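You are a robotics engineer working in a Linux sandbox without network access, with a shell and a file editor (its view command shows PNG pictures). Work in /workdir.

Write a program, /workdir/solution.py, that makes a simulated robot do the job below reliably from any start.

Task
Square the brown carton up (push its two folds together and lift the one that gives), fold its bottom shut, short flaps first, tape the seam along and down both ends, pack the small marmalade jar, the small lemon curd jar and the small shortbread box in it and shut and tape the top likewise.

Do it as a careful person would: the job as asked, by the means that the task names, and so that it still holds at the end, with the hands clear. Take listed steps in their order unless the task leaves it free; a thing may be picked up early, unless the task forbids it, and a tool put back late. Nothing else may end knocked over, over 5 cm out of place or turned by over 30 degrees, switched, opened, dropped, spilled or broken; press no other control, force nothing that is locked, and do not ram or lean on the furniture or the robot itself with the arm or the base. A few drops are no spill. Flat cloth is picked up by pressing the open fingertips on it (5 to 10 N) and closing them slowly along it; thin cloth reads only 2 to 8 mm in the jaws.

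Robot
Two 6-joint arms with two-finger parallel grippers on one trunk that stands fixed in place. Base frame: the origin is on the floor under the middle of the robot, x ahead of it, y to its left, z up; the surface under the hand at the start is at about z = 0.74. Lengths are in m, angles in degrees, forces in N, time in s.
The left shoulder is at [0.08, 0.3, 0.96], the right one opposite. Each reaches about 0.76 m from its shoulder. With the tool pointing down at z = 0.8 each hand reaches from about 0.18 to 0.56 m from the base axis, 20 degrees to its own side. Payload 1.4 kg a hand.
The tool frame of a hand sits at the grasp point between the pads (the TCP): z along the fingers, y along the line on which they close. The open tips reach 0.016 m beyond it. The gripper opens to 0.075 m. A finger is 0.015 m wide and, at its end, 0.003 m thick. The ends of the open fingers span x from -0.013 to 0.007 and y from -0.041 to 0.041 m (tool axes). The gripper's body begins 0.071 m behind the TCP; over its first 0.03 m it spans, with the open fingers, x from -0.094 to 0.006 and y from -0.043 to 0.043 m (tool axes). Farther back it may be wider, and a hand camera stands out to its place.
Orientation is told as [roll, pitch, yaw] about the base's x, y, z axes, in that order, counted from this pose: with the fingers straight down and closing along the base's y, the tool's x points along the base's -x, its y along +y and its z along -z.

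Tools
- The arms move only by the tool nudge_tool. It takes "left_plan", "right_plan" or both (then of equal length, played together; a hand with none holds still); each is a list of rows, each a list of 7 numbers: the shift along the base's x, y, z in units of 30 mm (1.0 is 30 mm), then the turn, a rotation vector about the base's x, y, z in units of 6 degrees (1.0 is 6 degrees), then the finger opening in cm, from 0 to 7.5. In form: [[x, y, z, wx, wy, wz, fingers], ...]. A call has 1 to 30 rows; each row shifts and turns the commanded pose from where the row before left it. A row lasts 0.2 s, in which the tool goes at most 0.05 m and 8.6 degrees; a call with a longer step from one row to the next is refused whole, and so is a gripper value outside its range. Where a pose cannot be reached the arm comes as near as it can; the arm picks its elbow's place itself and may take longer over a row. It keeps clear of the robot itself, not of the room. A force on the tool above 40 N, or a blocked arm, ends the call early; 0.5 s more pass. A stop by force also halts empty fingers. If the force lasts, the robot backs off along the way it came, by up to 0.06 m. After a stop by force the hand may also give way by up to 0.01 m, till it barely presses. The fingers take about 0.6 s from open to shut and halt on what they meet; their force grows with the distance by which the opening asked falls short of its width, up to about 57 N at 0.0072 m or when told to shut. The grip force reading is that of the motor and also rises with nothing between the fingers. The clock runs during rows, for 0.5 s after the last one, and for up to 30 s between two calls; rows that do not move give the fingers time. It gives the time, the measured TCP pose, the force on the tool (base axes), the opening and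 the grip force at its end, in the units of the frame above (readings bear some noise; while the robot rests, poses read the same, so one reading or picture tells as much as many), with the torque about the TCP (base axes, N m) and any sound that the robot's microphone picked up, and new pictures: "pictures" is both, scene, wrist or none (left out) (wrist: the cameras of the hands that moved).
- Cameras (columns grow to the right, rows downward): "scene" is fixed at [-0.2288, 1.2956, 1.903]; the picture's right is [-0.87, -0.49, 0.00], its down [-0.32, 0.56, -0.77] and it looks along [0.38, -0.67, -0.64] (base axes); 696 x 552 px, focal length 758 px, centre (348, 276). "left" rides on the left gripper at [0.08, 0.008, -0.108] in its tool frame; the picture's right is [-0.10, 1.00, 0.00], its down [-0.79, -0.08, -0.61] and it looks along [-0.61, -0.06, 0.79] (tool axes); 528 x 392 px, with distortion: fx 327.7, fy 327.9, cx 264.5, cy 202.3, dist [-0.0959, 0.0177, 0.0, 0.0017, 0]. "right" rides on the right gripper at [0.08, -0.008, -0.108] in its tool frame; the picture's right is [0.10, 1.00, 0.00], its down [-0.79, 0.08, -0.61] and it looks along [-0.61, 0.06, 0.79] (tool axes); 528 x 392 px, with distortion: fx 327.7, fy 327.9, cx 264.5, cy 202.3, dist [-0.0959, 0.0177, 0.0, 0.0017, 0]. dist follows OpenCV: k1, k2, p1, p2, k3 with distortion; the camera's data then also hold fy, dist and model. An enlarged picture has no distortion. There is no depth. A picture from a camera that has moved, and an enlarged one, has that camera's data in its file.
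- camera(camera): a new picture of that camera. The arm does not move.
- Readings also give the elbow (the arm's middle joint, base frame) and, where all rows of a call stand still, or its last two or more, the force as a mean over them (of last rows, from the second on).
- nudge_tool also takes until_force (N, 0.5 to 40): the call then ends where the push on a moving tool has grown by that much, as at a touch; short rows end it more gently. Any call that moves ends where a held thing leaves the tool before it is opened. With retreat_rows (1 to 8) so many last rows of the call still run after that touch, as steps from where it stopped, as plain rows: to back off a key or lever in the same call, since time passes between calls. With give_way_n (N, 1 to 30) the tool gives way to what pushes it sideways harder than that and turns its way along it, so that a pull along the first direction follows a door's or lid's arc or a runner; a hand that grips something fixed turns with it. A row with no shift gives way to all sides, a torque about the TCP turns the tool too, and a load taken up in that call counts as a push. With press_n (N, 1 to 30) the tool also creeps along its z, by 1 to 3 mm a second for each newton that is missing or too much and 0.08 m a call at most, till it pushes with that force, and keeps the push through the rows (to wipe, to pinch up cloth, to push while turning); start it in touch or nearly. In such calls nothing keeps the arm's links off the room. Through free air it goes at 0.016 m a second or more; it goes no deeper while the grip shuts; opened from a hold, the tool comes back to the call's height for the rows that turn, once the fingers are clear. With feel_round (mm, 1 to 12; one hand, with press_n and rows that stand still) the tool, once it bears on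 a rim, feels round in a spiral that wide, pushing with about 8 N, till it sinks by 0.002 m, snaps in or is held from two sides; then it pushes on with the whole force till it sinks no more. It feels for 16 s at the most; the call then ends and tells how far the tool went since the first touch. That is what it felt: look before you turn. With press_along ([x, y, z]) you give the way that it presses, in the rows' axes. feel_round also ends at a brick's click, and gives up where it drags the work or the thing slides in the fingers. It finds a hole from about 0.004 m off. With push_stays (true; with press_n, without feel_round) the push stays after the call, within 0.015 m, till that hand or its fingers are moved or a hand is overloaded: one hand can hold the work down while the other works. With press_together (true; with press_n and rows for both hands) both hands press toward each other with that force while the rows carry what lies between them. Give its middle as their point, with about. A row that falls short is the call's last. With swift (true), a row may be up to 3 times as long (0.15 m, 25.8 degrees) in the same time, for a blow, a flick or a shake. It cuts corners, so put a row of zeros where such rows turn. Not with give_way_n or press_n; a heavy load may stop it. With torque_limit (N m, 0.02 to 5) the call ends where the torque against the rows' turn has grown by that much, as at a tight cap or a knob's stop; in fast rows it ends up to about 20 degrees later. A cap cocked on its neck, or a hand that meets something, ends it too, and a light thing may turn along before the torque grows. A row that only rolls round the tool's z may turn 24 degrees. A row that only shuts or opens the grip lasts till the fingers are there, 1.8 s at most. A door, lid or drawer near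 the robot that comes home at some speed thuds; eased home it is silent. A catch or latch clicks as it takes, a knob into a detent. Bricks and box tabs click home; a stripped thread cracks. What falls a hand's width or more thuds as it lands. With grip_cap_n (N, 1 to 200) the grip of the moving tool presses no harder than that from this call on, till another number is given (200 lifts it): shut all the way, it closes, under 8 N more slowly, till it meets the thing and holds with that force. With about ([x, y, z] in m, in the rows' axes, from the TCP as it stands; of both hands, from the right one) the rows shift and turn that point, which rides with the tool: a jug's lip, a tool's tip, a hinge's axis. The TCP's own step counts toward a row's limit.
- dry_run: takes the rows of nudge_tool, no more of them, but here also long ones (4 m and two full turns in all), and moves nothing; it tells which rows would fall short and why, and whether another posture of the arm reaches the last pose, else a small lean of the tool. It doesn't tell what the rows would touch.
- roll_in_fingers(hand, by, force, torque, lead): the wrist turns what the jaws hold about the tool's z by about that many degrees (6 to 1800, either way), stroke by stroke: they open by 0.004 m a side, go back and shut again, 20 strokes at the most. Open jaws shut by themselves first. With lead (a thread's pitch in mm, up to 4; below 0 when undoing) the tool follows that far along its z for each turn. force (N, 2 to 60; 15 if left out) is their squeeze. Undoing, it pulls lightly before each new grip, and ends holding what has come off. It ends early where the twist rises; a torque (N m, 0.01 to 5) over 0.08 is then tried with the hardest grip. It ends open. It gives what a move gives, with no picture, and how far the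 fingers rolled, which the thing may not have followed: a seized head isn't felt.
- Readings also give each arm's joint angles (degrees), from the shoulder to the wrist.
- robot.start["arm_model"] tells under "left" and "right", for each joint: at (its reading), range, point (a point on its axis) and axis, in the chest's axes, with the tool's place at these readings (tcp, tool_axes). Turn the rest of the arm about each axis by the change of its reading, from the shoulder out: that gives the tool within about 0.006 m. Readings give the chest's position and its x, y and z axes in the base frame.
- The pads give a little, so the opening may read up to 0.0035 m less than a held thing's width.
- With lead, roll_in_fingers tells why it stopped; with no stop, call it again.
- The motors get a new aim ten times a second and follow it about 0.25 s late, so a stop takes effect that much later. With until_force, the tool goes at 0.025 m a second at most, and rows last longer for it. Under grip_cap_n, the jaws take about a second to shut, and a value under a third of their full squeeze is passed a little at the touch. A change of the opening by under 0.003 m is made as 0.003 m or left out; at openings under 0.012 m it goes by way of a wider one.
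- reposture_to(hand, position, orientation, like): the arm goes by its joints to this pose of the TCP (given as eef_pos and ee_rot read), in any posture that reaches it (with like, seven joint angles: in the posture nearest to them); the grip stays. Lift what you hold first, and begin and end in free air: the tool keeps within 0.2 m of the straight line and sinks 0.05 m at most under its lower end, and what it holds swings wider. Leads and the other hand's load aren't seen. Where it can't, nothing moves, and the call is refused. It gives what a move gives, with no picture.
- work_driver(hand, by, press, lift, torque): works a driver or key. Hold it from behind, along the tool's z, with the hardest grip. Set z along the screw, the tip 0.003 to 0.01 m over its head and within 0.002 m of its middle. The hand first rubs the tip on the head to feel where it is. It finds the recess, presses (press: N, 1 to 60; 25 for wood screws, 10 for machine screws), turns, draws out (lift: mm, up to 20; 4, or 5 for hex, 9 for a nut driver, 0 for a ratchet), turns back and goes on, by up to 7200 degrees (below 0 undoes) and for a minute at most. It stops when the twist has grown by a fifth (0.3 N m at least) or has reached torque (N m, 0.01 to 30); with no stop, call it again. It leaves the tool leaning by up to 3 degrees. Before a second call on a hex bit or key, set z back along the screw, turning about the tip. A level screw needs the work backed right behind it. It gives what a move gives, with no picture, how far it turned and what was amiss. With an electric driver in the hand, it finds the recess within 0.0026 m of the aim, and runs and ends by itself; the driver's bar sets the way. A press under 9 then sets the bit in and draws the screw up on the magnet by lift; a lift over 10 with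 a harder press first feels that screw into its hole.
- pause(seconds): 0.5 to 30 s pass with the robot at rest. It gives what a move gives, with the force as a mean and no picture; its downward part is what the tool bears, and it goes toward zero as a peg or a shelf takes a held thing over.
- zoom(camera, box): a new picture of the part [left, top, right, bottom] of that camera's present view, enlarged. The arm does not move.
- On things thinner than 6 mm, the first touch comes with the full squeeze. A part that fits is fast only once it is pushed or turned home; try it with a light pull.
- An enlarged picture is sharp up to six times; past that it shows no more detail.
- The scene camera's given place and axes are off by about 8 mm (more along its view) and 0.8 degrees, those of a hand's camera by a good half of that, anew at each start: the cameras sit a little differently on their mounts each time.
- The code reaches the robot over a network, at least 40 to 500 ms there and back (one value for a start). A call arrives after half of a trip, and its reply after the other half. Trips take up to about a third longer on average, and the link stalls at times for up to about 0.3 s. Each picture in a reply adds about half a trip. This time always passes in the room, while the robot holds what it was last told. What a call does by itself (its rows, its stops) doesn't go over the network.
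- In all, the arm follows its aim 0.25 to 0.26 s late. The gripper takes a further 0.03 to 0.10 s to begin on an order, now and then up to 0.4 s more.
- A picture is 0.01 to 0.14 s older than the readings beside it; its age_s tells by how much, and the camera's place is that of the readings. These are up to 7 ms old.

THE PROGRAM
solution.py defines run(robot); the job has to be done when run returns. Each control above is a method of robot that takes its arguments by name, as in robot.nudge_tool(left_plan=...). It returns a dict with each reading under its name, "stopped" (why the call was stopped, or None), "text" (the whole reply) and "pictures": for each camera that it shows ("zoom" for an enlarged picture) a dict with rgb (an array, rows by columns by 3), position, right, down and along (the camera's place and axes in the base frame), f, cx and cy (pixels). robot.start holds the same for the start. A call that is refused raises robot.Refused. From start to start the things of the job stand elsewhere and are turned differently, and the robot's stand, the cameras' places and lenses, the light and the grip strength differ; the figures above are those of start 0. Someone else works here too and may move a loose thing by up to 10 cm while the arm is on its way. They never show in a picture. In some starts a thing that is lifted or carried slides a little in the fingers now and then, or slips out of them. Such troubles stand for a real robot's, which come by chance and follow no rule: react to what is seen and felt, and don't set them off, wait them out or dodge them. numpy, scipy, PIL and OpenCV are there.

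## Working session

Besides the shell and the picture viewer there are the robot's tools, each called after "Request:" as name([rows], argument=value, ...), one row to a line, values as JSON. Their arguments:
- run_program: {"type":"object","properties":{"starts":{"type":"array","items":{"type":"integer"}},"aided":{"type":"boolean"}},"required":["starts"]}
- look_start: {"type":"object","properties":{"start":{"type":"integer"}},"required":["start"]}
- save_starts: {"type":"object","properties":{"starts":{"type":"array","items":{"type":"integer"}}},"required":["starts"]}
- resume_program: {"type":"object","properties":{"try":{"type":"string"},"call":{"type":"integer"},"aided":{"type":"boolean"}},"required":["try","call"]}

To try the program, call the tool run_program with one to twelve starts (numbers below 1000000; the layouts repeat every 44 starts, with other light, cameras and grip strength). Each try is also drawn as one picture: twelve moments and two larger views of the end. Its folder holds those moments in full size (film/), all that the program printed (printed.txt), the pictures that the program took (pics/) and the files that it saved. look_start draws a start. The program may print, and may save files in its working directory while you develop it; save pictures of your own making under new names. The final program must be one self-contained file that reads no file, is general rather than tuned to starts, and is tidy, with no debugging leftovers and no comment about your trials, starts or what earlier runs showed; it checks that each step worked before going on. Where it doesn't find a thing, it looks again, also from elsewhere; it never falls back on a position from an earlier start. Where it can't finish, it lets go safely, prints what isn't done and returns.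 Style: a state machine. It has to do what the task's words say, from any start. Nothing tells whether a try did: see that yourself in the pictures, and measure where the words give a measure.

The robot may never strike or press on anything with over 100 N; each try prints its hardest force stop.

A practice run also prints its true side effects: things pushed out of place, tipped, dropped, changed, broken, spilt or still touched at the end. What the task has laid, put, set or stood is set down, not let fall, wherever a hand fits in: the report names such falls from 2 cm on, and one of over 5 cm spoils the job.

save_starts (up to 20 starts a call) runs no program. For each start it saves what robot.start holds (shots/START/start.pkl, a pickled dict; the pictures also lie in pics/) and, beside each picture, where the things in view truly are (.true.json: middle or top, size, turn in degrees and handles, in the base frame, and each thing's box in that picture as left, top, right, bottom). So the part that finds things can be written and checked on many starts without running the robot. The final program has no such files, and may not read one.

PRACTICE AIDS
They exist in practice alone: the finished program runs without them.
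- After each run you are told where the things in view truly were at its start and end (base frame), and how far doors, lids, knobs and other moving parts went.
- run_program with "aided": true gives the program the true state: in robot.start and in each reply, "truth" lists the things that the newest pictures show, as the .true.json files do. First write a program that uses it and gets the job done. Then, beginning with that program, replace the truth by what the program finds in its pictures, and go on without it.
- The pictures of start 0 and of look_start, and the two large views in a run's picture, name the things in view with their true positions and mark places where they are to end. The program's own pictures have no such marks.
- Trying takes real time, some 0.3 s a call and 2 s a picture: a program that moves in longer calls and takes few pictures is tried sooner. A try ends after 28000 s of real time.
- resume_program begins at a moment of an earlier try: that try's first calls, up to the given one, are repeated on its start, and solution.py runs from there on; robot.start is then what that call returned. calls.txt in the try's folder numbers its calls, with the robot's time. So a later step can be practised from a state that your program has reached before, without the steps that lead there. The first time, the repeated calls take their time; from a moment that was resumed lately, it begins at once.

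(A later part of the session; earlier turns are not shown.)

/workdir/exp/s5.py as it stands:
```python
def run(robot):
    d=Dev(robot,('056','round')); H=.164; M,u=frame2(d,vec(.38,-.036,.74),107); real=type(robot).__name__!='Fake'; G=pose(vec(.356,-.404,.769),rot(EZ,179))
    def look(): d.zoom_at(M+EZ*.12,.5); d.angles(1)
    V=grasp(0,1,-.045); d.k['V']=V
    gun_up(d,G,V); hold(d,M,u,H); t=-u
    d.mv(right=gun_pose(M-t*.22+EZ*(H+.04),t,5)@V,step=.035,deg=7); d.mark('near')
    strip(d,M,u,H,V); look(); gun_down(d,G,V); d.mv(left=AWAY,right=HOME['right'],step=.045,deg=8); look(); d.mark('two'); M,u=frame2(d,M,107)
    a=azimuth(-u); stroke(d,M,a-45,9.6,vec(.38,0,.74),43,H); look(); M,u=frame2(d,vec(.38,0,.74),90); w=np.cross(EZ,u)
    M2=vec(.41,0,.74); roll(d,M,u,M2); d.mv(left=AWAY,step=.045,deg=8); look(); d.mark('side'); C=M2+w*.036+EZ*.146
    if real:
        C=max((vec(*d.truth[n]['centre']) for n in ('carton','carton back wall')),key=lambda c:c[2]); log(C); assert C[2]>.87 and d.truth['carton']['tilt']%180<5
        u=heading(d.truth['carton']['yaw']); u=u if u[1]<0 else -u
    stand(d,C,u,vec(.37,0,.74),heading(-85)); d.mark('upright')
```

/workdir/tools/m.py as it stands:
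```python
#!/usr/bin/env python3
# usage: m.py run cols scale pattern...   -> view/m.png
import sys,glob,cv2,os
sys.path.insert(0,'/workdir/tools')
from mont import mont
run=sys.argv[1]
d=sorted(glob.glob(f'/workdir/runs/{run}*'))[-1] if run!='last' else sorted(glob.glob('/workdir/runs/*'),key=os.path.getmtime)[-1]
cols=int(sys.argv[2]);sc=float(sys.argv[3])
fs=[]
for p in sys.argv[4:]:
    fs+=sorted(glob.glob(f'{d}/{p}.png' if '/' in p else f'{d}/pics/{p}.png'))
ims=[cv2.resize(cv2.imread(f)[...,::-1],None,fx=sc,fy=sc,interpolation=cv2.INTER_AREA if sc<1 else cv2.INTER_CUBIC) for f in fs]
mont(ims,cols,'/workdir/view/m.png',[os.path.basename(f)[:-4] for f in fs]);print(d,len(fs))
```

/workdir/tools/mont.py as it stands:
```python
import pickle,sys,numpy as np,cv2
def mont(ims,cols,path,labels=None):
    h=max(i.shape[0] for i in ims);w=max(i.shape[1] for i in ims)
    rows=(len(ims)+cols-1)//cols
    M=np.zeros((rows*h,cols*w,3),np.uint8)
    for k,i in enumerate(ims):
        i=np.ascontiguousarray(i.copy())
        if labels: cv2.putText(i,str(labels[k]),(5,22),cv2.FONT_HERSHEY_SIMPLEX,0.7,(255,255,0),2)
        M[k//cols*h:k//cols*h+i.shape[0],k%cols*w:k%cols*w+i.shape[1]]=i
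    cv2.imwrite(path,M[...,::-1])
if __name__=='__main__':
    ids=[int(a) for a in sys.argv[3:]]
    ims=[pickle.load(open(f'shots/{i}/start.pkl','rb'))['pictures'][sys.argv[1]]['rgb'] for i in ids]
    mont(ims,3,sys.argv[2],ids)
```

```bash
cd /workdir && ./L | cut -c1-200; ls runs/066*/pics | grep png
```

```text
MARK near call 190
touch 324.0/56 l tip=[351  40 898] e=[-7  4 -8] de=[2 1 1] F=[-2  3 17] w=45.6
touch 324.0/56 r tip=[ 433 -154 1048] e=[0 1 7] de=[ 2 -1  0] F=[-3 -9 -6] w=21.8
   roller [-104    5  119] p 3
   >> 329.5 None ['heard: rip, rip']
in 329.5/72 l tip=[352  41 898] e=[-6  6 -8] de=[2 1 1] F=[-3  3 14] w=45.6
in 329.5/72 r tip=[ 411  -75 1126] e=[ 3 -3  7] de=[ 2 -1  0] F=[-4 -6 -8] w=21.8
   roller [-73   8 198] p 19
   >> 331.9 None ['heard: rip']
over 331.9/81 l tip=[352  41 898] e=[-6  6 -8] de=[2 1 1] F=[-3  2 15] w=45.6
over 331.9/81 r tip=[ 409  -67 1110] e=[ 3 -1  9] de=[ 2 -1  0] F=[ 1 -2  6] w=21.8
   roller [-70   8 183] p 20
   >> 334.7 None ['heard: rip']
-60 334.7/89 l tip=[352  41 898] e=[-6  6 -8] de=[2 1 1] F=[-3  2 15] w=45.6
-60 334.7/89 r tip=[ 393  -17 1105] e=[2 1 3] de=[3 0 0] F=[-2 -9 -2] w=21.8
   roller [-39   6 183] p 27
   >> 348.4 None ['heard: rip, rip, rip, rip']
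end 348.4/121 l tip=[120 577 947] e=[ 0 -3  3] de=[0 1 1] F=[-1 -7 -4] w=45.6
end 348.4/121 r tip=[ 341  158 1081] e=[ 5 -5  2] de=[ 2  0 -1] F=[ -1 -12  -2] w=21.8
   roller [ 96   2 181] p 43
   >> 351.1 None ['heard: rip']
drop 351.1/128 l tip=[120 578 947] e=[ 0 -2  3] de=[0 1 1] F=[-2 -7 -4] w=45.6
drop 351.1/128 r tip=[ 333  185 1053] e=[ 5 -3 20] de=[ 5  0 -1] F=[ 1 -1  0] w=21.8
   roller [131   7 148] p 40
   >> 352.8 None ['heard: snap']
25 352.8/132 l tip=[120 578 947] e=[ 0 -2  3] de=[0 1 1] F=[-1 -7 -4] w=45.6
25 352.8/132 r tip=[ 348  137 1073] e=[ 4  2 14] de=[ 2 -1  0] F=[ 1 10 -2] w=21.8
   roller [133   9 148] p 23
   truth: bb=90 bw=92 fb=90 lt=0 lw=88 rb=90 | carton [451 -17 856] y107.0 t90 | pe gun [ 466 -323 1110] y-86.0 t89
   truth: bb=90 bt=-0 bw=92 fb=90 lt=0 lw=88 rb=90 | carton [451 -17 856] y107.0 t90 | pe gun [ 359 -414  769] y178.0 t0
MARK two call 216
clamp 377.2/180 l tip=[406  63 861] e=[ 3  2 -3] de=[1 0 1] F=[12  1  0] w=59.5
clamp 377.2/180 r tip=[ 368 -138  867] e=[ 7 -1  3] de=[ 0 -2  0] F=[-8 -8 -1] w=59.8
turned 378.7/184 l tip=[423 101 866] e=[-6  6  2] de=[ 1  1 -1] F=[-12   4  -2] w=59.8
turned 378.7/184 r tip=[340 -89 868] e=[10  0  4] de=[ 0 -2  0] F=[ 8 -1  0] w=59.8
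   truth: bb=90 bt=-0 bw=92 fb=90 ft=1 lt=0 rb=90 rt=-0 rw=88 | carton [460  -3 856] y92.0 t90 | pe gun [ 359 -414  769] y178.0 t0
clamp 386.8/199 l tip=[339  74 868] e=[12 -2 11] de=[-2 -3  1] F=[-5 14  0] w=60.2
clamp 386.8/199 r tip=[348 -90 865] e=[15  2  8] de=[ 1 -3 -2] F=[ -4 -15   0] w=60.5
   >> 389.1 stopped in row 5 (right hand): the held thing left the tool; the commanded pose is now the measured one ['stopped in row 5 (right hand): the held thing left the tool; the commanded pose is
lifted 390.6/209 l tip=[385  78 928] e=[ 5 -2  7] de=[ 0 -1  1] F=[-9  9 -4] w=59.8
lifted 390.6/209 r tip=[388 -83 919] e=[ 3  4 -2] de=[ 0 -1  0] F=[-8 -6  1] w=60.2
   truth: bb=90 bt=-1 bw=92 fb=90 ft=1 lt=0 rb=90 rt=-0 rw=88 | carton [464  -5 827] y90.0 t42
   >> 392.9 stopped in row 4 (right hand): the held thing left the tool; the commanded pose is now the measured one ['stopped in row 4 (right hand): the held thing left the tool; the commanded pose is
rolled 394.7/220 l tip=[440  82 877] e=[-2 -3  5] de=[ 0 -1  0] F=[-12   7  -1] w=59.8
rolled 394.7/220 r tip=[450 -78 872] e=[2 4 0] de=[ 1 -2  1] F=[-10  -6   0] w=60.2
   truth: bb=90 bt=-1 bw=92 fb=90 ft=1 lt=0 rb=90 rt=-0 rw=88 | carton [446  -2 752] y93.0 t5
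   truth: bb=90 bt=-1 bw=92 fb=90 ft=1 lt=0 rb=90 rt=-0 rw=88 | carton [443  -6 742] y92.0 t0 | pe gun [ 359 -414  769] y178.0 t0
MARK side call 234
[ 0.443 -0.002  0.885]
pinch 410.8/246 r tip=[370 -18 910] e=[ 5 10 19] de=[ 2 -2  1] F=[-2  1 -4] w=2.7
   truth: bb=90 bt=-0 bw=92 fb=90 ft=1 lb=90 lt=0 lw=88 rb=90 rt=-0 rw=88 | carton [254 -18 792] y94.0 t59
stood 419.2/268 r tip=[449 -11 867] e=[5 6 1] de=[ 1 -1  0] F=[6 3 3] w=2.4
   truth: bb=90 bt=2 bw=92 fb=90 ft=1 lb=90 lt=0 lw=88 rb=90 rt=-0 rw=88 | carton [307  -9 789] y95.0 t90
MARK upright call 244
245_left.png
247_left.png
249_left.png
257_zoom.png
265_zoom.png
271_zoom.png
278_zoom.png
281_zoom.png
284_zoom.png
291_zoom.png
295_zoom.png
```

```bash
cd /workdir; python3 tools/m.py last 4 0.5 '*_zoom'
```

```text
/workdir/runs/066_start17 8
```

View /workdir/view/m.png

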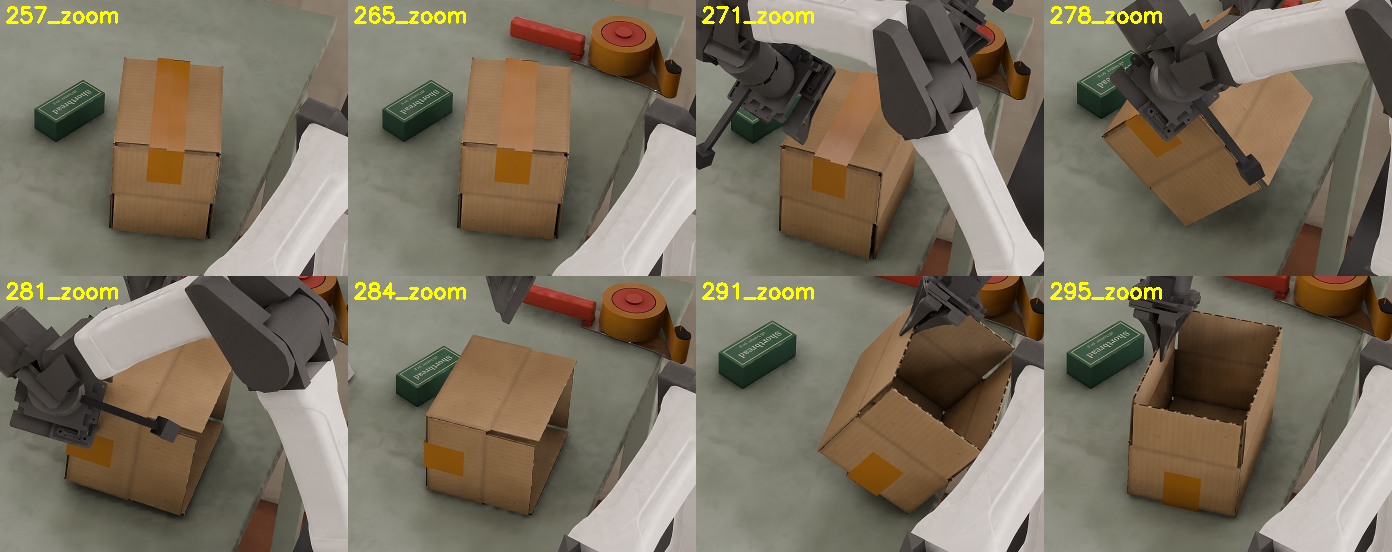

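```bash
cd /workdir && for f in e9 g5 g6 g7 g9; do echo "## $f"; cat exp/$f.py; done; sed -n '70,200p' src/box.py; cat mk.sh
```

```text
## e9
def run(robot):
    d=Dev(robot)
    c=d.truth['carton']; u=rot(EZ,c['yaw'])@EX; w=np.cross(EZ,u); C=vec(c['centre'][0],c['centre'][1],0.74)
    LF=C-0.1*u; H=C+0.1*u
    RL=aim(lean(u,48),-w); RR=aim(lean(-u,35),-w)
    L0=tip(LF-0.012*u+EZ*0.02,RL); R0=tip(H+0.16*u+EZ*0.02,RR)
    d.mv(left=[shifted(L0,EZ*0.1),L0],right=[shifted(R0,EZ*0.1),R0],grip=0,free=True)
    d.settle(HANDS,0.003,1)
    d.mv(left=shifted(L0,-EZ*0.028),right=shifted(R0,-EZ*0.028),step=0.008); d.show('touch')
    z={h:tip_of(d.at(h))[2] for h in HANDS}
    L2=tip(LF-0.012*u+EZ*(z['left']-0.74),RL)
    ang=lambda: d.truth['carton left wall']['now']
    R1=tip(H+0.16*u+EZ*(z['right']-0.74+0.005),RR)
    d.mv(left=(L2,-EZ*8),right=R1,step=0.01); d.show('set')
    d.mv(right=shifted(R1,-u*0.036),step=0.006); d.show('in')
    s=(tip_of(d.at('right'))-tip_of(R1))@u
    R2=shifted(R1,u*(s+0.006)-EZ*0.002)
    d.mv(right=R2,grip=0.8,rest=3); d.mv(right=(R2,-EZ*4)); d.show('down')
    d.mv(left=(L2,u*3-EZ*8),right=(shifted(R2,-u*0.004),-u*9-EZ*2)); d.show('F9')
    R2=shifted(R2,u*((tip_of(d.at('right'))-tip_of(R2))@u+0.002))
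    def arc(th,F,r=0.14):
        b=u*r*math.cos(math.radians(th))+EZ*r*math.sin(math.radians(th))
        return shifted(R2,b-u*0.14-EZ*0.005),-unit(b+0.2*u)*F
    F=25
    d.mv(left=(L2,u*(F-4)-EZ*8),right=(R2,-u*F-EZ*2)); d.show(f'F{F}'); pass
    d.mv(right=arc(12,F),step=0.006); d.show('lift'); d.pic('right'); d.angles()
    if ang()<5: return
    d.mv(left=[(L2,u*10-EZ*8),(L2,u*6-EZ*8)],right=[arc(20,14),arc(30,9)],step=0.008); 
    d.mv(left=(L2,u*3-EZ*8),right=[arc(40,7),arc(50,6),arc(60,6)],step=0.012); 
    dn=lambda th,F: (arc(th,0)[0],-EZ*F)
    d.mv(right=[arc(70,6),arc(80,6),dn(88,6)],step=0.012); d.show('88'); d.pic('right'); d.angles()
    d.k.update(u=u,w=w,R2=R2,L2=L2,C=C); d.mark('sq')
    d.mv(left=[shifted(L2,-u*0.02+EZ*0.02),shifted(L2,-u*0.12+EZ*0.15)]); d.show('away'); d.zoom_at(C,0.5); d.angles()
    for th in (105,120,135):
        d.mv(right=[dn(th-7,6),dn(th,6)],step=0.012); d.show(th); d.zoom_at(C,0.5); d.angles()
    d.mv(right=[dn(125,3),dn(115,2),dn(105,0),shifted(dn(95,0)[0],EZ*0.005),shifted(dn(80,0)[0],EZ*0.05)],step=0.012); d.show('back'); d.zoom_at(C,0.5); d.angles()
    d.mv(left=pose(vec(.28,.3,.96),DOWN),right=pose(vec(.28,-.3,.96),DOWN)); d.zoom_at(C,0.5); d.angles()
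    d.mark('tube')
## g5
def run(robot):
    d=Dev(robot,('020','tube')); l=['left']; r=['right']; cal17(d,HANDS)
    d.pic('scene'); d.pic('right'); u=rot(EZ,d.truth['carton']['yaw'])@EX; w=np.cross(EZ,u); C=vec(*d.truth['carton back wall']['centre']); log(C,u); LAM=42; DU=.045
    def look(tag): d.show(tag); d.zoom_at(M+EZ*.15,.45); d.angles()
    P=pose(C+u*DU-w*0.092+EZ*0.004,pinch_R(w,68,LAM))
    d.mv(right=[shifted(P,-P[:3,2]*.06+EZ*0.04),shifted(P,-P[:3,2]*.05)],grip=6,free=True); d.settle(r,0.003,1)
    d.mv(right=P,step=0.015); d.fingers('right',0); M=C-EZ*.14; look('pinch'); assert d.width('right')>.0005
    u=rot(EZ,-85)@EX; w2=np.cross(EZ,u); M=vec(.37,0,.74)
    S=lambda a,dz,psi: pose(stand_at(M,w2,a,dz,psi,DU)[:3,3],pinch_R(w2,psi,LAM))
    d.mv(right=[shifted(P,EZ*0.04),pose(P[:3,3]+EZ*0.10,pinch_R(w,42,LAM)),S(28,.02,22)],step=0.02)
    d.mv(right=[S(*s) for s in ((26,0,20),(17,0,13),(8,0,6),(0,0,0))],step=0.012); d.settle(r,.003,1)
    d.mv(right=(d.goal('right'),-EZ*4)); look('held'); d.mark('held')
    M,u,w=frame(d)
    S=lambda out: tip(M-u*(.108+out)-w*.055+EZ*.14,rot(u,15)@aim(lean(u,52),-u))
    d.mv(left=[shifted(S(.08),EZ*.06),S(.05)],grip=0,free=True); d.settle(l,.003,1)
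    d.mv(left=S(-.004),step=.008); look('pre'); M,u,w=frame(d)
    P=lambda h,phi,f=0,**k: (over_pose(h,M,u,phi,**k),f*normal(SIDE[h]*u,phi))
    d.mv(left=[S(.025),P('left',0,out=.02)],step=.02); d.settle(l,.003,1)
    d.mv(left=[P('left',0),P('left',15,2)]+[P('left',a,3) for a in (30,45,60,75,90,105,120)],step=.012); look('L120'); M,u,w=frame(d)
    d.mv(left=[P('left',105),P('left',80,out=.02),shifted(P('left',60,out=.02)[0],EZ*.03-u*.06)],step=.03); d.mark('left')
    G=d.goal('right'); d.mv(right=G); d.fingers('right',6)
    d.mv(right=[turned(shifted(G,u*.06+EZ*.05),G[:3,3]+EZ*.05,u,25),pose(G[:3,3]+u*.15+EZ*.03-w*.03,aim(lean(w,45),-w))]); look('free'); M,u,w=frame(d)
    Z=lambda depth,g: (straddle(M,u,depth,g,gap=.008,dw=-.026,mu=8),0*EZ,g*100)
    d.mv(left=[Z(-.09,.065)],free=True); d.mv(left=Z(-.04,.065)); d.settle(l,.003,1)
    d.mv(left=[Z(.0,.065),Z(.02,.065),Z(.04,.065)],step=.012); look('in')
    d.mv(left=[Z(.04,g) for g in (.05,.035,.022,.012)],step=.004); look('squeezed')
    d.mv(left=[Z(.04,.04),Z(.02,.06),Z(-.03,.065),Z(-.09,.065)],step=.02); look('out'); M,u,w=frame(d); d.mark('over')
    K=dict(du=.07,lam=55)
    H=hold_pose('left',M,u,**K); d.mv(left=[shifted(H,-H[:3,2]*.07)],grip=5,free=True); d.settle(l,.003,1)
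    d.mv(left=H,step=.02); d.fingers('left',0); d.mv(left=(H,-EZ*4)); look('held'); M,u,w=frame(d)
    k=dict(dd=.05,end=-.015)
    d.mv(right=[shifted(P('right',0,out=.05,**k)[0],EZ*.02),P('right',0,out=.02,**k)],grip=0,free=True); d.settle(r,.003,1)
    d.mv(right=[P('right',0,**k),P('right',15,1,**k)]+[P('right',a,3,**k) for a in (30,45,60,75,90,98)],step=.015); look('R98'); d.k.update(M=M,u=u); d.mark('shorts')
    d.mv(left=[(hold_pose('left',M,u,a,**K),-EZ*4) for a in (15,30,42)],step=.012); look('twist'); d.mark('twisted')
    if d.truth['carton back bottom flap']['now']<22: return
    Q=lambda h,side,phi,f=0,**k: (long_pose(h,M,u,side,phi,**k),f*normal(-side*w,phi))
    d.mv(right=[P('right',80,out=.01,**k),shifted(P('right',30,out=.02,**k)[0],EZ*.04),shifted(Q('right',-1,0,out=.025)[0],EZ*.04),Q('right',-1,0,out=.025)],step=.03); d.settle(r,.003,1); look('front0')
    d.mv(right=[Q('right',-1,a,f) for a,f in ((0,0),(15,2),(30,3),(45,4))],step=.012); look('front45')
    if d.truth['carton front bottom flap']['now']<25: return
    d.mv(right=[Q('right',-1,a,5) for a in (60,75,92)],step=.012); look('front90'); d.mark('front')
    G=d.goal('left'); d.mv(left=G); d.fingers('left',4)
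    B=lambda *a,**k: Q('left',1,*a,beta=0,**k)
    d.mv(left=[shifted(G,-u*.07+EZ*.03),(shifted(B(15,out=.02)[0],-u*.06+EZ*.02),0*EZ,0),B(15,out=.02)],step=.03); look('back0')
    d.mv(left=[B(a,f) for a,f in ((20,0),(35,2),(50,3),(70,4),(92,5))],step=.012); look('back90'); d.mark('both')
    d.mv(left=shifted(B(50,out=.02)[0],EZ*.02),right=[shifted(Q('right',-1,50,out=.02)[0],EZ*.02),pose(vec(.42,-.3,.95),aim(lean(EX,20),-EX))]); look('rest'); M,u,w=frame(d)
    d.mv(left=seam_pose(M,u,.06),grip=7.5); d.settle(l,.003,1)
    d.mv(left=[(seam_pose(M,u,.02),-EZ*4),(seam_pose(M,u,0),-EZ*9)],step=.012); look('shut'); d.k.update(zip('Muw',frame(d))); d.mark('shut')
## g6
def run(robot):
    d=Dev(robot,('041','held')); l=['left']; r=['right']; M,u,w=frame(d)
    def look(tag): d.show(tag); d.zoom_at(M+EZ*.15,.45); d.angles()
    S=lambda out: tip(M-u*(.108+out)-w*.055+EZ*.14,rot(u,15)@aim(lean(u,52),-u))
    d.mv(left=[shifted(S(.08),EZ*.06),S(.05)],grip=0,free=True); d.settle(l,.003,1)
    d.mv(left=S(-.004),step=.008); look('pre'); M,u,w=frame(d)
    P=lambda h,phi,f=0,**k: (short_pose(h,M,u,phi,**{'end':.045,**k}),f*normal(SIDE[h]*u,phi))
    d.mv(left=[S(.025),P('left',0,out=.02)],step=.02); d.settle(l,.003,1)
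    d.mv(left=[P('left',0),P('left',15,2)]+[P('left',a,3) for a in (30,45,60,75,90,100)],step=.012); look('L100')
    d.mv(left=[P('left',75,out=.01),shifted(P('left',50,out=.02)[0],EZ*.02-u*.06)],step=.03); d.mark('left')
    G=d.goal('right'); d.mv(right=G); d.fingers('right',6)
    d.mv(right=[turned(shifted(G,u*.06+EZ*.05),G[:3,3]+EZ*.05,u,25),pose(G[:3,3]+u*.15+EZ*.03-w*.03,aim(lean(w,45),-w))]); look('free'); M,u,w=frame(d)
    Z=lambda phi,f=0,**k: (lambda z: (z[0],-EZ*f,z[2]))(squeeze_pose(M,u,phi,**k))
    up=lambda z,v: (shifted(z[0],v),0*EZ,z[2])
    d.mv(left=[up(Z(50),EZ*.04-u*.04),up(Z(50),EZ*.025)],free=True); d.settle(l,.003,1)
    d.mv(left=[Z(50),Z(70,2),Z(90,3),Z(105,3)],step=.012); look('in')
    d.mv(left=[Z(a,3) for a in (120,135)],step=.012); look('135')
    d.mv(left=[Z(150,1),Z(160),Z(172)],step=.004,rest=2); look('squeezed')
    d.mv(left=[Z(150),Z(130),Z(105),up(Z(80),EZ*.01),up(Z(80),EZ*.06-u*.04)],step=.02); look('out'); M,u,w=frame(d); d.mark('over'); assert d.truth['carton left bottom flap']['now']>80
    K=dict(du=.07,lam=55)
    H=hold_pose('left',M,u,**K); d.mv(left=[shifted(H,-H[:3,2]*.07)],grip=5,free=True); d.settle(l,.003,1)
    d.mv(left=H,step=.02); d.fingers('left',0); d.mv(left=(H,-EZ*4)); look('held'); M,u,w=frame(d)
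    k=dict(dd=.07,end=-.005)
    d.mv(right=[shifted(P('right',0,out=.05,**k)[0],EZ*.02),P('right',0,out=.02,**k)],grip=0,free=True); d.settle(r,.003,1)
    d.mv(right=[P('right',0,**k),P('right',15,1,**k)]+[P('right',a,3,**k) for a in (30,45,60,75,90,98)],step=.015); look('R98'); d.k.update(M=M,u=u); d.mark('shorts')
    d.mv(left=[(hold_pose('left',M,u,a,**K),-EZ*4) for a in (15,30,42)],step=.012); look('twist'); d.mark('twisted')
    if d.truth['carton back bottom flap']['now']<22: return
    Q=lambda h,side,phi,f=0,**k: (long_pose(h,M,u,side,phi,**k),f*normal(-side*w,phi))
    d.mv(right=[P('right',80,out=.01,**k),shifted(P('right',30,out=.02,**k)[0],EZ*.04),shifted(Q('right',-1,0,out=.025)[0],EZ*.04),Q('right',-1,0,out=.025)],step=.03); d.settle(r,.003,1); look('front0')
    d.mv(right=[Q('right',-1,a,f) for a,f in ((0,0),(15,2),(30,3),(45,4))],step=.012); look('front45')
    if d.truth['carton front bottom flap']['now']<25: return
    d.mv(right=[Q('right',-1,a,5) for a in (60,75,92)],step=.012); look('front90'); d.mark('front')
    G=d.goal('left'); d.mv(left=G); d.fingers('left',4)
    B=lambda *a,**k: Q('left',1,*a,beta=0,**k)
    d.mv(left=[shifted(G,-u*.07+EZ*.03),(shifted(B(15,out=.02)[0],-u*.06+EZ*.02),0*EZ,0),B(15,out=.02)],step=.03); look('back0')
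    d.mv(left=[B(a,f) for a,f in ((20,0),(35,2),(50,3),(70,4),(92,5))],step=.012); look('back90'); d.mark('both')
    d.mv(left=shifted(B(50,out=.02)[0],EZ*.02),right=[shifted(Q('right',-1,50,out=.02)[0],EZ*.02),pose(vec(.42,-.3,.95),aim(lean(EX,20),-EX))]); look('rest'); M,u,w=frame(d)
    d.mv(left=seam_pose(M,u,.06),grip=7.5); d.settle(l,.003,1)
    d.mv(left=[(seam_pose(M,u,.02),-EZ*4),(seam_pose(M,u,0),-EZ*9)],step=.012); look('shut'); d.k.update(zip('Muw',frame(d))); d.mark('shut')
## g7
def run(robot):
    d=Dev(robot,('043','over')); l=['left']; r=['right']; M,u,w=frame(d)
    def look(tag): d.show(tag); d.zoom_at(M+EZ*.15,.45); d.angles()
    H=lambda a: end_pose('left',M,u,1,a,lam=74,du=.085)
    d.mv(left=[shifted(H(0),-H(0)[:3,2]*.07)],grip=5,free=True); d.settle(l,.003,1)
    d.mv(left=H(0),step=.02); d.fingers('left',0); d.mv(left=(H(0),-EZ*4)); look('held'); M,u,w=frame(d)
    P=lambda h,phi,f=0,**k: (short_pose(h,M,u,phi,dd=.07,end=-.005,**k),f*normal(SIDE[h]*u,phi))
    d.mv(right=[shifted(P('right',0,out=.05)[0],EZ*.02),P('right',0,out=.02)],grip=0,free=True); d.settle(r,.003,1)
    d.mv(right=[P('right',0),P('right',15,1)]+[P('right',a,2+a/35) for a in (30,45,60,75,90,100)],step=.015); look('R98')
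    d.mv(left=[(H(a),-EZ*5) for a in (15,30,42)],step=.012)
    B=lambda phi,f=0,**k: (long_pose('right',M,u,1,phi,du=.05,beta=0,r=.05,**k),-EZ*f)
    G=d.goal('right')
    d.mv(right=[shifted(G,EZ*.03-w*.015),shifted(G,EZ*.085-w*.015+u*.01),shifted(B(62)[0],EZ*.05)],step=.03)
    d.mv(left=[(H(a),-EZ*6) for a in (52,64)],step=.012); look('twist'); M,u,w=frame(d); d.mark('twisted')
    d.mv(right=[shifted(B(62)[0],EZ*.015)]); d.settle(r,.003,1)
    d.mv(right=[B(62,1),B(68,4)],step=.01); look('taken')
    G=d.goal('left'); d.mv(left=G,grip=1.5,rest=2); d.mv(left=shifted(G,-G[:3,2]*.06)); look('off')
    d.mv(right=[B(78,5),B(90,9)],step=.012); look('back90'); M,u,w=frame(d); d.mark('back')
    A=lambda *a,**k: arc_pose(M,u,*a,**k)
    d.mv(left=[(shifted(A(0,.02),-u*.06+EZ*.05),0*EZ,5.5),shifted(A(0,.02),EZ*.03),A(0,.015)],free=True); d.settle(l,.003,1)
    d.mv(left=[(A(a),normal(w,a)*(1+a/20)) for a in (0,15,30,45)],step=.012); look('A45')
    d.mv(left=[(A(a),normal(w,a)*(1+a/11)) for a in (60,75,90)],step=.012); look('A90')
    G=d.goal('right'); d.mv(right=[shifted(G,EZ*.03),pose(vec(.42,-.3,.95),aim(lean(EX,20),-EX))]); look('one'); d.k.update(zip('Muw',frame(d))); d.mark('shut')
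    if d.truth['carton front bottom flap']['now']<70: return
    g=d.truth['red tape gun']; G0=pose(vec(*g['centre']),rot(EZ,g['yaw']))
    N=grasp(0,0,-.08); V=grasp(15,1,-.045); a=d.arms['right']
    up=lambda T,z=0.08: shifted(T,EZ*z)
    d.mv(right=[up(G0@N,.15),up(G0@N,.05)],grip=6,free=True,step=.045,deg=8); d.settle(r,.003,1); d.mv(right=G0@N,step=0.02); d.fingers('right',0)
    a.load=4.5; a.load_point=apply(inv(N),vec(-.02,0,0)); G1=pose(vec(.40,-.375,.769),rot(EZ,-95))
    d.mv(right=[up(G0@N,.06),up(G1@N,.06),G1@N],step=0.02,deg=7); a.load=0; d.mv(right=G1@N); d.fingers('right',6)
    d.mv(right=up(G1@N,.08)); d.zoom_at(G1[:3,3],.5); d.angles(1)
    g=d.truth['red tape gun']; G1=pose(vec(*g['centre']),rot(EZ,g['yaw']))
    T=up(G1@V,.08); d.mv(right=[pose(T[:3,3],DOWN),T,up(G1@V,.05)],deg=8,free=True); d.settle(r); d.mv(right=G1@V,step=0.015); d.settle(r); d.fingers('right',0); d.show('rev',r)
    a.load=4.5; a.load_point=apply(inv(V),vec(-.02,0,0)); a.push_point=apply(inv(V),ROLLER)
    d.mv(right=up(G1@V,.12),step=0.02); d.pic('scene'); d.angles(1)
    d.k.update(V=V,G1=G1); d.mark('armed')
## g9
def run(robot):
    d=Dev(robot,('045','twisted')); l=['left']; r=['right']; M,u,w=frame(d)
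    def look(tag): d.show(tag); d.zoom_at(M+EZ*.15,.45); d.angles()
    H=lambda a: end_pose('left',M,u,1,a,lam=74,du=.085)
    H0=d.goal('left'); H=lambda a: turned(H0,M+w*.072+EZ*.162,u,a-64)
    Q=lambda phi,f=0,**k: (long_pose('right',M,u,-1,phi,du=.01,lam=50,**k),f*normal(w,phi))
    d.mv(left=(H(44),-EZ*3),right=shifted(d.goal('right'),u*.06+EZ*.02-w*.08)); H1=shifted(turned(H(44),M,EZ,15),vec(.385,-.05,.74)-M)
    d.mv(left=(H1,-EZ*2.5),step=.01,deg=3); d.mv(left=(H1,-EZ*5)); look('moved'); M,u,w=frame(d); H=lambda a: turned(H1,M+w*.072+EZ*.162,u,a-44)
    d.mv(left=(H(44),-EZ*5),right=[shifted(Q(0,out=.025)[0],EZ*.03),Q(0,out=.02)]); d.settle(r,.003,1); look('front0')
    def brace(T,q,press):
        F=-w*(q[1]@w)*.8; return T,np.r_[F-EZ*press,np.cross((tip_of(q[0])-tip_of(T))*vec(1,1,0),F)]
    qs=[Q(a,f) for a,f in ((0,0),(15,3),(30,5),(45,6))]
    d.mv(left=[brace(H(44),q,7) for q in qs],right=qs,step=.012); look('front45')
    qs=[Q(60,7),Q(75,8),Q(90,11)]
    d.mv(left=[brace(H(44),q,6) for q in qs],right=qs,step=.012); look('front90')
    if d.truth['carton front bottom flap']['now']<80: return
    d.mv(left=[(H(64),-EZ*5),(H(36),-EZ*1)],step=.012); d.mv(left=H(36),grip=3,rest=2); d.mv(left=shifted(H(36),-H(36)[:3,2]*.055)); look('off'); M,u,w=frame(d); d.mark('front')
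    A=lambda *a,**k: both_pose(M,u,1,*a,r=.05,g=.046,ins=.04,lam=52,**k)
    d.mv(left=[(shifted(A(30,.02),-u*.08+EZ*.03),0*EZ,4.6),shifted(A(30,.015),EZ*.02),A(30,.01)],free=True); d.settle(l,.003,1)
    G=d.goal('right')
    d.mv(left=[(A(a,rho=-10),normal(-w,a)*f) for a,f in ((30,1),(45,5),(60,7),(75,9))],right=[(G,-EZ*10+w*f) for f in (0,2,3,2)],step=.012); look('A75')
    d.mv(left=[(A(90,rho=-8),-EZ*11-w*2),(A(90),-EZ*16)],right=(G,-EZ*8),step=.012); look('A90')
    G=d.goal('right'); d.mv(right=[shifted(G,EZ*.03),pose(vec(.42,-.3,.95),aim(lean(EX,20),-EX))]); look('one'); d.k.update(zip('Muw',frame(d))); d.mark('shut')
    if min(d.truth[f'carton {n} bottom flap']['now'] for n in ('front','back'))<70: return
    g=d.truth['red tape gun']; G0=pose(vec(*g['centre']),rot(EZ,g['yaw']))
    N=grasp(0,0,-.08); V=grasp(15,1,-.045); a=d.arms['right']
    up=lambda T,z=0.08: shifted(T,EZ*z)
    d.mv(right=[up(G0@N,.15),up(G0@N,.05)],grip=6,free=True,step=.045,deg=8); d.settle(r,.003,1); d.mv(right=G0@N,step=0.02); d.fingers('right',0)
    a.load=4.5; a.load_point=apply(inv(N),vec(-.02,0,0)); G1=pose(vec(.40,-.375,.769),rot(EZ,-95))
    d.mv(right=[up(G0@N,.06),up(G1@N,.06),G1@N],step=0.02,deg=7); a.load=0; d.mv(right=G1@N); d.fingers('right',6)
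    d.mv(right=up(G1@N,.08)); d.zoom_at(G1[:3,3],.5); d.angles(1)
    g=d.truth['red tape gun']; G1=pose(vec(*g['centre']),rot(EZ,g['yaw']))
    T=up(G1@V,.08); d.mv(right=[pose(T[:3,3],DOWN),T,up(G1@V,.05)],deg=8,free=True); d.settle(r); d.mv(right=G1@V,step=0.015); d.settle(r); d.fingers('right',0); d.show('rev',r)
    a.load=4.5; a.load_point=apply(inv(V),vec(-.02,0,0)); a.push_point=apply(inv(V),ROLLER)
    d.mv(right=up(G1@V,.12),step=0.02); d.pic('scene'); d.angles(1)
    d.k.update(V=V,G1=G1); d.mark('armed')
    t=-u
    def look(tag,cam=True):
        d.show(tag); log('   roller',mm((apply(d.at('right')@inv(V),ROLLER)-M)@np.c_[t,w,EZ])); d.zoom_at(M+EZ*.2-t*.1,.6); d.angles(1)
    M,u,w=frame(d); t=-u
    P=lambda s,z,p,f=0*EZ: (gun_pose(M+t*s+EZ*z,t,p)@V,f)
    A,B=d.goal('right'),P(-.2,.16,5)[0]
    for k in (.35,.7,1): d.mv(right=blend(A,B,k)); look(k)
    d.mv(right=P(-.14,.115,5)); d.settle(r); look('near'); d.mark('near')
    d.mv(right=[P(-.116,.115,5),P(-.116,.115,5,t*6)],step=.006,rest=2); look('touch')
    d.mv(right=[P(-.116,.16,5,t*6)],step=.006); look('up')
    C=lambda a,p,F: P(-.104-.012*math.cos(math.radians(a)),.164+.012*math.sin(math.radians(a)),p,normal(t,a)*F)
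    d.mv(right=[C(0,5,6),C(45,10,7),C(90,15,8),P(-.07,.176,15,-EZ*8)],step=.006); look('top'); d.mark('top')
    d.mv(right=[P(-.02,.176,15,-EZ*8)],step=.008); look('mid')
    for x in d.seen:
        if 'tape' in x['name']: log(x)
    return turned(pose(H+EZ*r,aim(lean(s*u,lam),-s*u)),H,u,side*phi)
def both_pose(M,u,side,phi,out=0,ins=.05,lam=45,r=.048,zh=.162,g=.055,rho=0):
    w=np.cross(EZ,u); o=swing(M-u*(.102-ins)+side*w*.072+EZ*zh,-side*w,r,phi,.0035+out)
    R=rot(u,rho*side)@aim(lean(u,lam),-u); return finger(o,R,side*np.sign(R[:,1]@w),g)
#!/bin/bash
cat src/kin.py src/motion.py src/dev.py src/gun.py src/box.py src/two.py "$@" > solution.py; python3 -m py_compile solution.py; grep -n "while " solution.py; date
```

```bash
cd /workdir && cat src/kin.py; cat tools/fake.py; cat tools/geo.py
```

```text
import math
import re

import cv2
import numpy as np
from scipy.optimize import least_squares
from scipy.spatial.transform import Rotation

# ---------------------------------------------------------------- geometry

EX, EY, EZ = np.eye(3)
DOWN = np.diag([-1.0, 1.0, -1.0])
HANDS = ("left", "right")


def vec(*a):
    return np.array(a, float)


def unit(v):
    return v / np.linalg.norm(v)


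def rot(axis, deg):
    return Rotation.from_rotvec(unit(np.asarray(axis, float)) * math.radians(deg)).as_matrix()


def rotvec(R):
    return Rotation.from_matrix(R).as_rotvec(degrees=True)


def from_rotvec(w):
    return Rotation.from_rotvec(w, degrees=True).as_matrix()


def wrap(a, period=360.0):
    return (a + period / 2) % period - period / 2


def pose(p, R=None):
    T = np.eye(4)
    T[:3, 3] = p
    if R is not None:
        T[:3, :3] = R
    return T


def shifted(T, d):
    return pose(T[:3, 3] + d, T[:3, :3])


def turned(T, point, axis, deg):
    R = rot(axis, deg)
    return pose(point + R @ (T[:3, 3] - point), R @ T[:3, :3])


def apply(T, pts):
    return np.asarray(pts, float) @ T[:3, :3].T + T[:3, 3]


def blend(A, B, t):
    w = rotvec(B[:3, :3] @ A[:3, :3].T)
    return pose(A[:3, 3] + t * (B[:3, 3] - A[:3, 3]), from_rotvec(t * w) @ A[:3, :3])


def apart(A, B):
    """Distance and angle between two poses."""
    return (np.linalg.norm(A[:3, 3] - B[:3, 3]), np.linalg.norm(rotvec(A[:3, :3] @ B[:3, :3].T)))


def aim(fingers, camera_side):
    """Tool axes with z along `fingers` and x as near as can be to `camera_side`."""
    z = unit(np.asarray(fingers, float))
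    x = unit(camera_side - z * (z @ camera_side))
    return np.column_stack([x, np.cross(z, x), z])


def downward(yaw=0.0):
    return rot(EZ, yaw) @ DOWN


# ---------------------------------------------------------------- arm kinematics

SIDE = {"left": 1.0, "right": -1.0}
JOINT_RANGE = np.array([[-148, 173], [-88, 118], [2, 175], [-88, 88], [2, 178], [-118, 118]], float)
UPPER_ARM, FOREARM, WRIST_DROP = 0.264, math.hypot(0.245, 0.06), 0.074
FOREARM_BEND = math.atan2(0.06, 0.245)
WRIST_IN_TOOL = vec(-0.044, 0.0, -0.1664)


def solve_arm(hand, T):
    """Joint angles for a tool pose, with the places of shoulder, elbow and wrist; None if out of reach."""
    R = T[:3, :3]
    wrist = T[:3, 3] + R @ WRIST_IN_TOOL
    foot = vec(0.06, 0.3 * SIDE[hand], 0.96)
    d = wrist - foot
    q1 = math.atan2(d[1], d[0])
    out, across = vec(math.cos(q1), math.sin(q1), 0), vec(-math.sin(q1), math.cos(q1), 0)
    z = R[:, 2]
    sideways = math.asin(max(-1.0, min(1.0, z @ across)))
    pitch = math.atan2(-(z @ out), -z[2])
    r = d @ out - 0.02 + WRIST_DROP * math.sin(pitch)
    h = d[2] + WRIST_DROP * math.cos(pitch)
    c = (r * r + h * h - UPPER_ARM ** 2 - FOREARM ** 2) / (2 * UPPER_ARM * FOREARM)
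    if abs(c) > 1:
        return None
    bend = math.acos(c)
    q2 = math.atan2(r, h) - math.atan2(FOREARM * math.sin(bend), UPPER_ARM + FOREARM * math.cos(bend))
    q3 = bend + FOREARM_BEND
    q4 = math.pi + pitch - q2 - q3
    x0 = -out * math.cos(pitch) + EZ * math.sin(pitch)
    roll = math.atan2(np.cross(x0, R[:, 0]) @ z, x0 @ R[:, 0])
    s = SIDE[hand]
    q = np.degrees([-s * q1, q2, q3, q4, math.pi / 2 + s * sideways, -s * roll])
    shoulder = foot + 0.02 * out
    elbow = shoulder + UPPER_ARM * (out * math.sin(q2) + EZ * math.cos(q2))
    return q, np.array([shoulder, elbow, shoulder + r * out + h * EZ, wrist])


def joint_margin(hand, T):
    """Degrees left to the nearest joint stop in this pose; negative where it cannot be reached."""
    found = solve_arm(hand, T)
    if found is None:
        return -90.0
    q = found[0]
    return float(min((q - JOINT_RANGE[:, 0]).min(), (JOINT_RANGE[:, 1] - q).min(), q[2] - 25))


def read_pose(reply, hand):
    R = Rotation.from_euler("xyz", reply[hand + "_ee_rot"], degrees=True).as_matrix() @ DOWN
    return pose(reply[hand + "_eef_pos"], R)


def arm_frames(hand, q):
    """Tool pose for joint angles, with a point on each joint's axis and that axis."""
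    s = SIDE[hand]
    R = rot(EZ, -s * q[0])
    p = vec(0.06, 0.3 * s, 0.96)
    points, axes = [p], [-s * EZ]
    links = ((vec(0.02, 0, 0), EY, q[1]), (vec(0, 0, UPPER_ARM), EY, q[2] - 90), (vec(0.245, 0, 0.06), EY, q[3] - 90),
             (vec(0, 0, -WRIST_DROP), s * EX, q[4] - 90), (np.zeros(3), s * EZ, q[5]))
    for offset, axis, angle in links:
        p = p + R @ offset
        points.append(p)
        axes.append(R @ axis)
        R = R @ rot(axis, angle)
    R = R @ DOWN
    return pose(p - R @ WRIST_IN_TOOL, R), np.array(points), np.array(axes)


def jacobian(hand, q):
    T, points, axes = arm_frames(hand, q)
    return np.vstack([np.cross(axes, T[:3, 3] - points).T, axes.T])

"""offline kinematic check: python3 tools/fake.py  (runs solution.py on an ideal robot)"""
import sys,os,pickle,glob,re,runpy
exec(open('/workdir/tools/geo.py').read())
os.makedirs('/tmp/fake',exist_ok=True); os.chdir('/tmp/fake')
src=open('/workdir/solution.py').read()
class Fake:
    class Refused(Exception): pass
    def __init__(s,T,W):
        s.T,s.W,s.t=T,W,0.; s.start=s.reply(); s.start['pictures']={'scene':s.pic()}
    def pic(s): return dict(position=vec(0,1.2,1.9),right=-EX,down=-EY,along=unit(vec(.3,-.7,-.7)),f=758,cx=348,cy=276)
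    def reply(s,**k):
        r=dict(clock=round(s.t,1),stopped=None,text='',pictures={},**k)
        for h in HANDS:
            r[h+'_eef_pos']=s.T[h][:3,3]; r[h+'_ee_rot']=Rotation.from_matrix(s.T[h][:3,:3]@DOWN.T).as_euler('xyz',degrees=True); r[h+'_ft_force']=np.zeros(3); r[h+'_gripper_width']=max(s.W[h],.0025)
        return r
    def nudge_tool(s,left_plan=None,right_plan=None,**k):
        P={h:p for h,p in (('left',left_plan),('right',right_plan)) if p}; m={h:99 for h in P}; g=b=zz=999
        for i in range(len(next(iter(P.values())))):
            for h,p in P.items():
                r=np.array(p[i]); s.T[h]=pose(s.T[h][:3,3]+r[:3]*.03,from_rotvec(r[3:6]*6)@s.T[h][:3,:3]); s.W[h]=r[6]/100; mj=joint_margin(h,s.T[h]); m[h]=min(m[h],mj)
                if mj<4 and mj==m[h] and solve_arm(h,s.T[h]): s.note=f'row {i}/{len(p)} {h[0]} q={solve_arm(h,s.T[h])[0].round().astype(int)}'
            s.t+=.2
            if i%2==0 or i==len(p)-1:
                if all(solve_arm(h,s.T[h]) for h in HANDS):
                    B={h:thin(balls(h,s.T[h],s.W[h])) for h in HANDS}; g=min(g,int(1000*dist(B['left'],B['right'])))
                    for h in P: b=min(b,body(B[h]*vec(1,-SIDE[h],1,1))); zz=min(zz,int(1000*(B[h][:,2]-B[h][:,3]).min())-740)
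        s.t+=.7
        if min(m.values())<4 or g<25 or b<8 or '-v' in sys.argv:
            f=sys._getframe(); L=[]
            while f:
                if f.f_code.co_filename.endswith('solution.py') and f.f_code.co_name not in ('send','go','mv','g','move','<lambda>'): L.append(f'{f.f_code.co_name}:{f.f_lineno}')
                f=f.f_back
            print(f't={s.t:.0f}',{h[0]:int(v) for h,v in m.items()},'gap',g,'body',b,'z',zz,*L[:3],getattr(s,'note','')); s.note=''
        return s.reply()
    def pause(s,seconds): return s.reply()
    def camera(s,camera): r=s.reply(); r['pictures']={camera:s.pic()}; return r
    def zoom(s,camera,box): return s.camera('zoom')
m=re.search(r"Dev\(robot,\('(\d+)','(\w+)'\)\)",src)
if m:
    k=pickle.load(open(sorted(glob.glob(f'/workdir/runs/{m[1]}*/mark_{m[2]}.pkl'))[-1],'rb')); T={h:k['arms'][h]['told'] for h in HANDS}; W={h:k['arms'][h]['grip']/100 for h in HANDS}
else: T={h:pose(vec(.27,.3*SIDE[h],.96),DOWN) for h in HANDS}; W={h:.075 for h in HANDS}
R=Fake(T,W); R.fake=True; runpy.run_path('/workdir/solution.py')['run'](R); print('end t',round(R.t))
exec(open('/workdir/tools/clear.py').read())
def gunpts():
    a=np.arange(0,6.28,.2); P=[]
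    for z in (-.027,0,.027):
        P.append(np.c_[.0365+.053*np.cos(a),.0095+.053*np.sin(a),z+0*a]); 
    P.append(grid((-.1535,-.025),(-.028,-.004),(-.016,.016),.012)); P.append(grid((.08,.1415),(-.0505,-.0245),(-.029,.029),.012))
    return np.vstack(P)
GP=gunpts()
from scipy.spatial.distance import cdist
def ggap(G,L,g):
    b=balls('left',L,g); return int(1000*(cdist(apply(G,GP),b[:,:3])-b[:,3]).min())
import itertools
def thin(b,n=5):
    big=b[b[:,3]>0]; sm=b[b[:,3]==0][::n].copy(); sm[:,3]=.004; return np.vstack([big,sm]).astype(np.float32)
def dist(a,b): return (cdist(a[:,:3],b[:,:3])-a[:,3:]-b[:,3]).min()
def body(b):
    q=np.abs(b[:,:3]-vec(.05,0,.845))-vec(.11,.43,.04); d=np.linalg.norm(np.maximum(q,0),axis=1)+np.minimum(q.max(1),0)-b[:,3]
    keep=np.linalg.norm(b[:,:2]-vec(.06,-.3),axis=1)>.12
    m=np.linalg.norm(b[:,:2]-vec(-.03,0),axis=1)-.025-b[:,3]
    return int(1000*min(d[keep].min(),m.min()))
```

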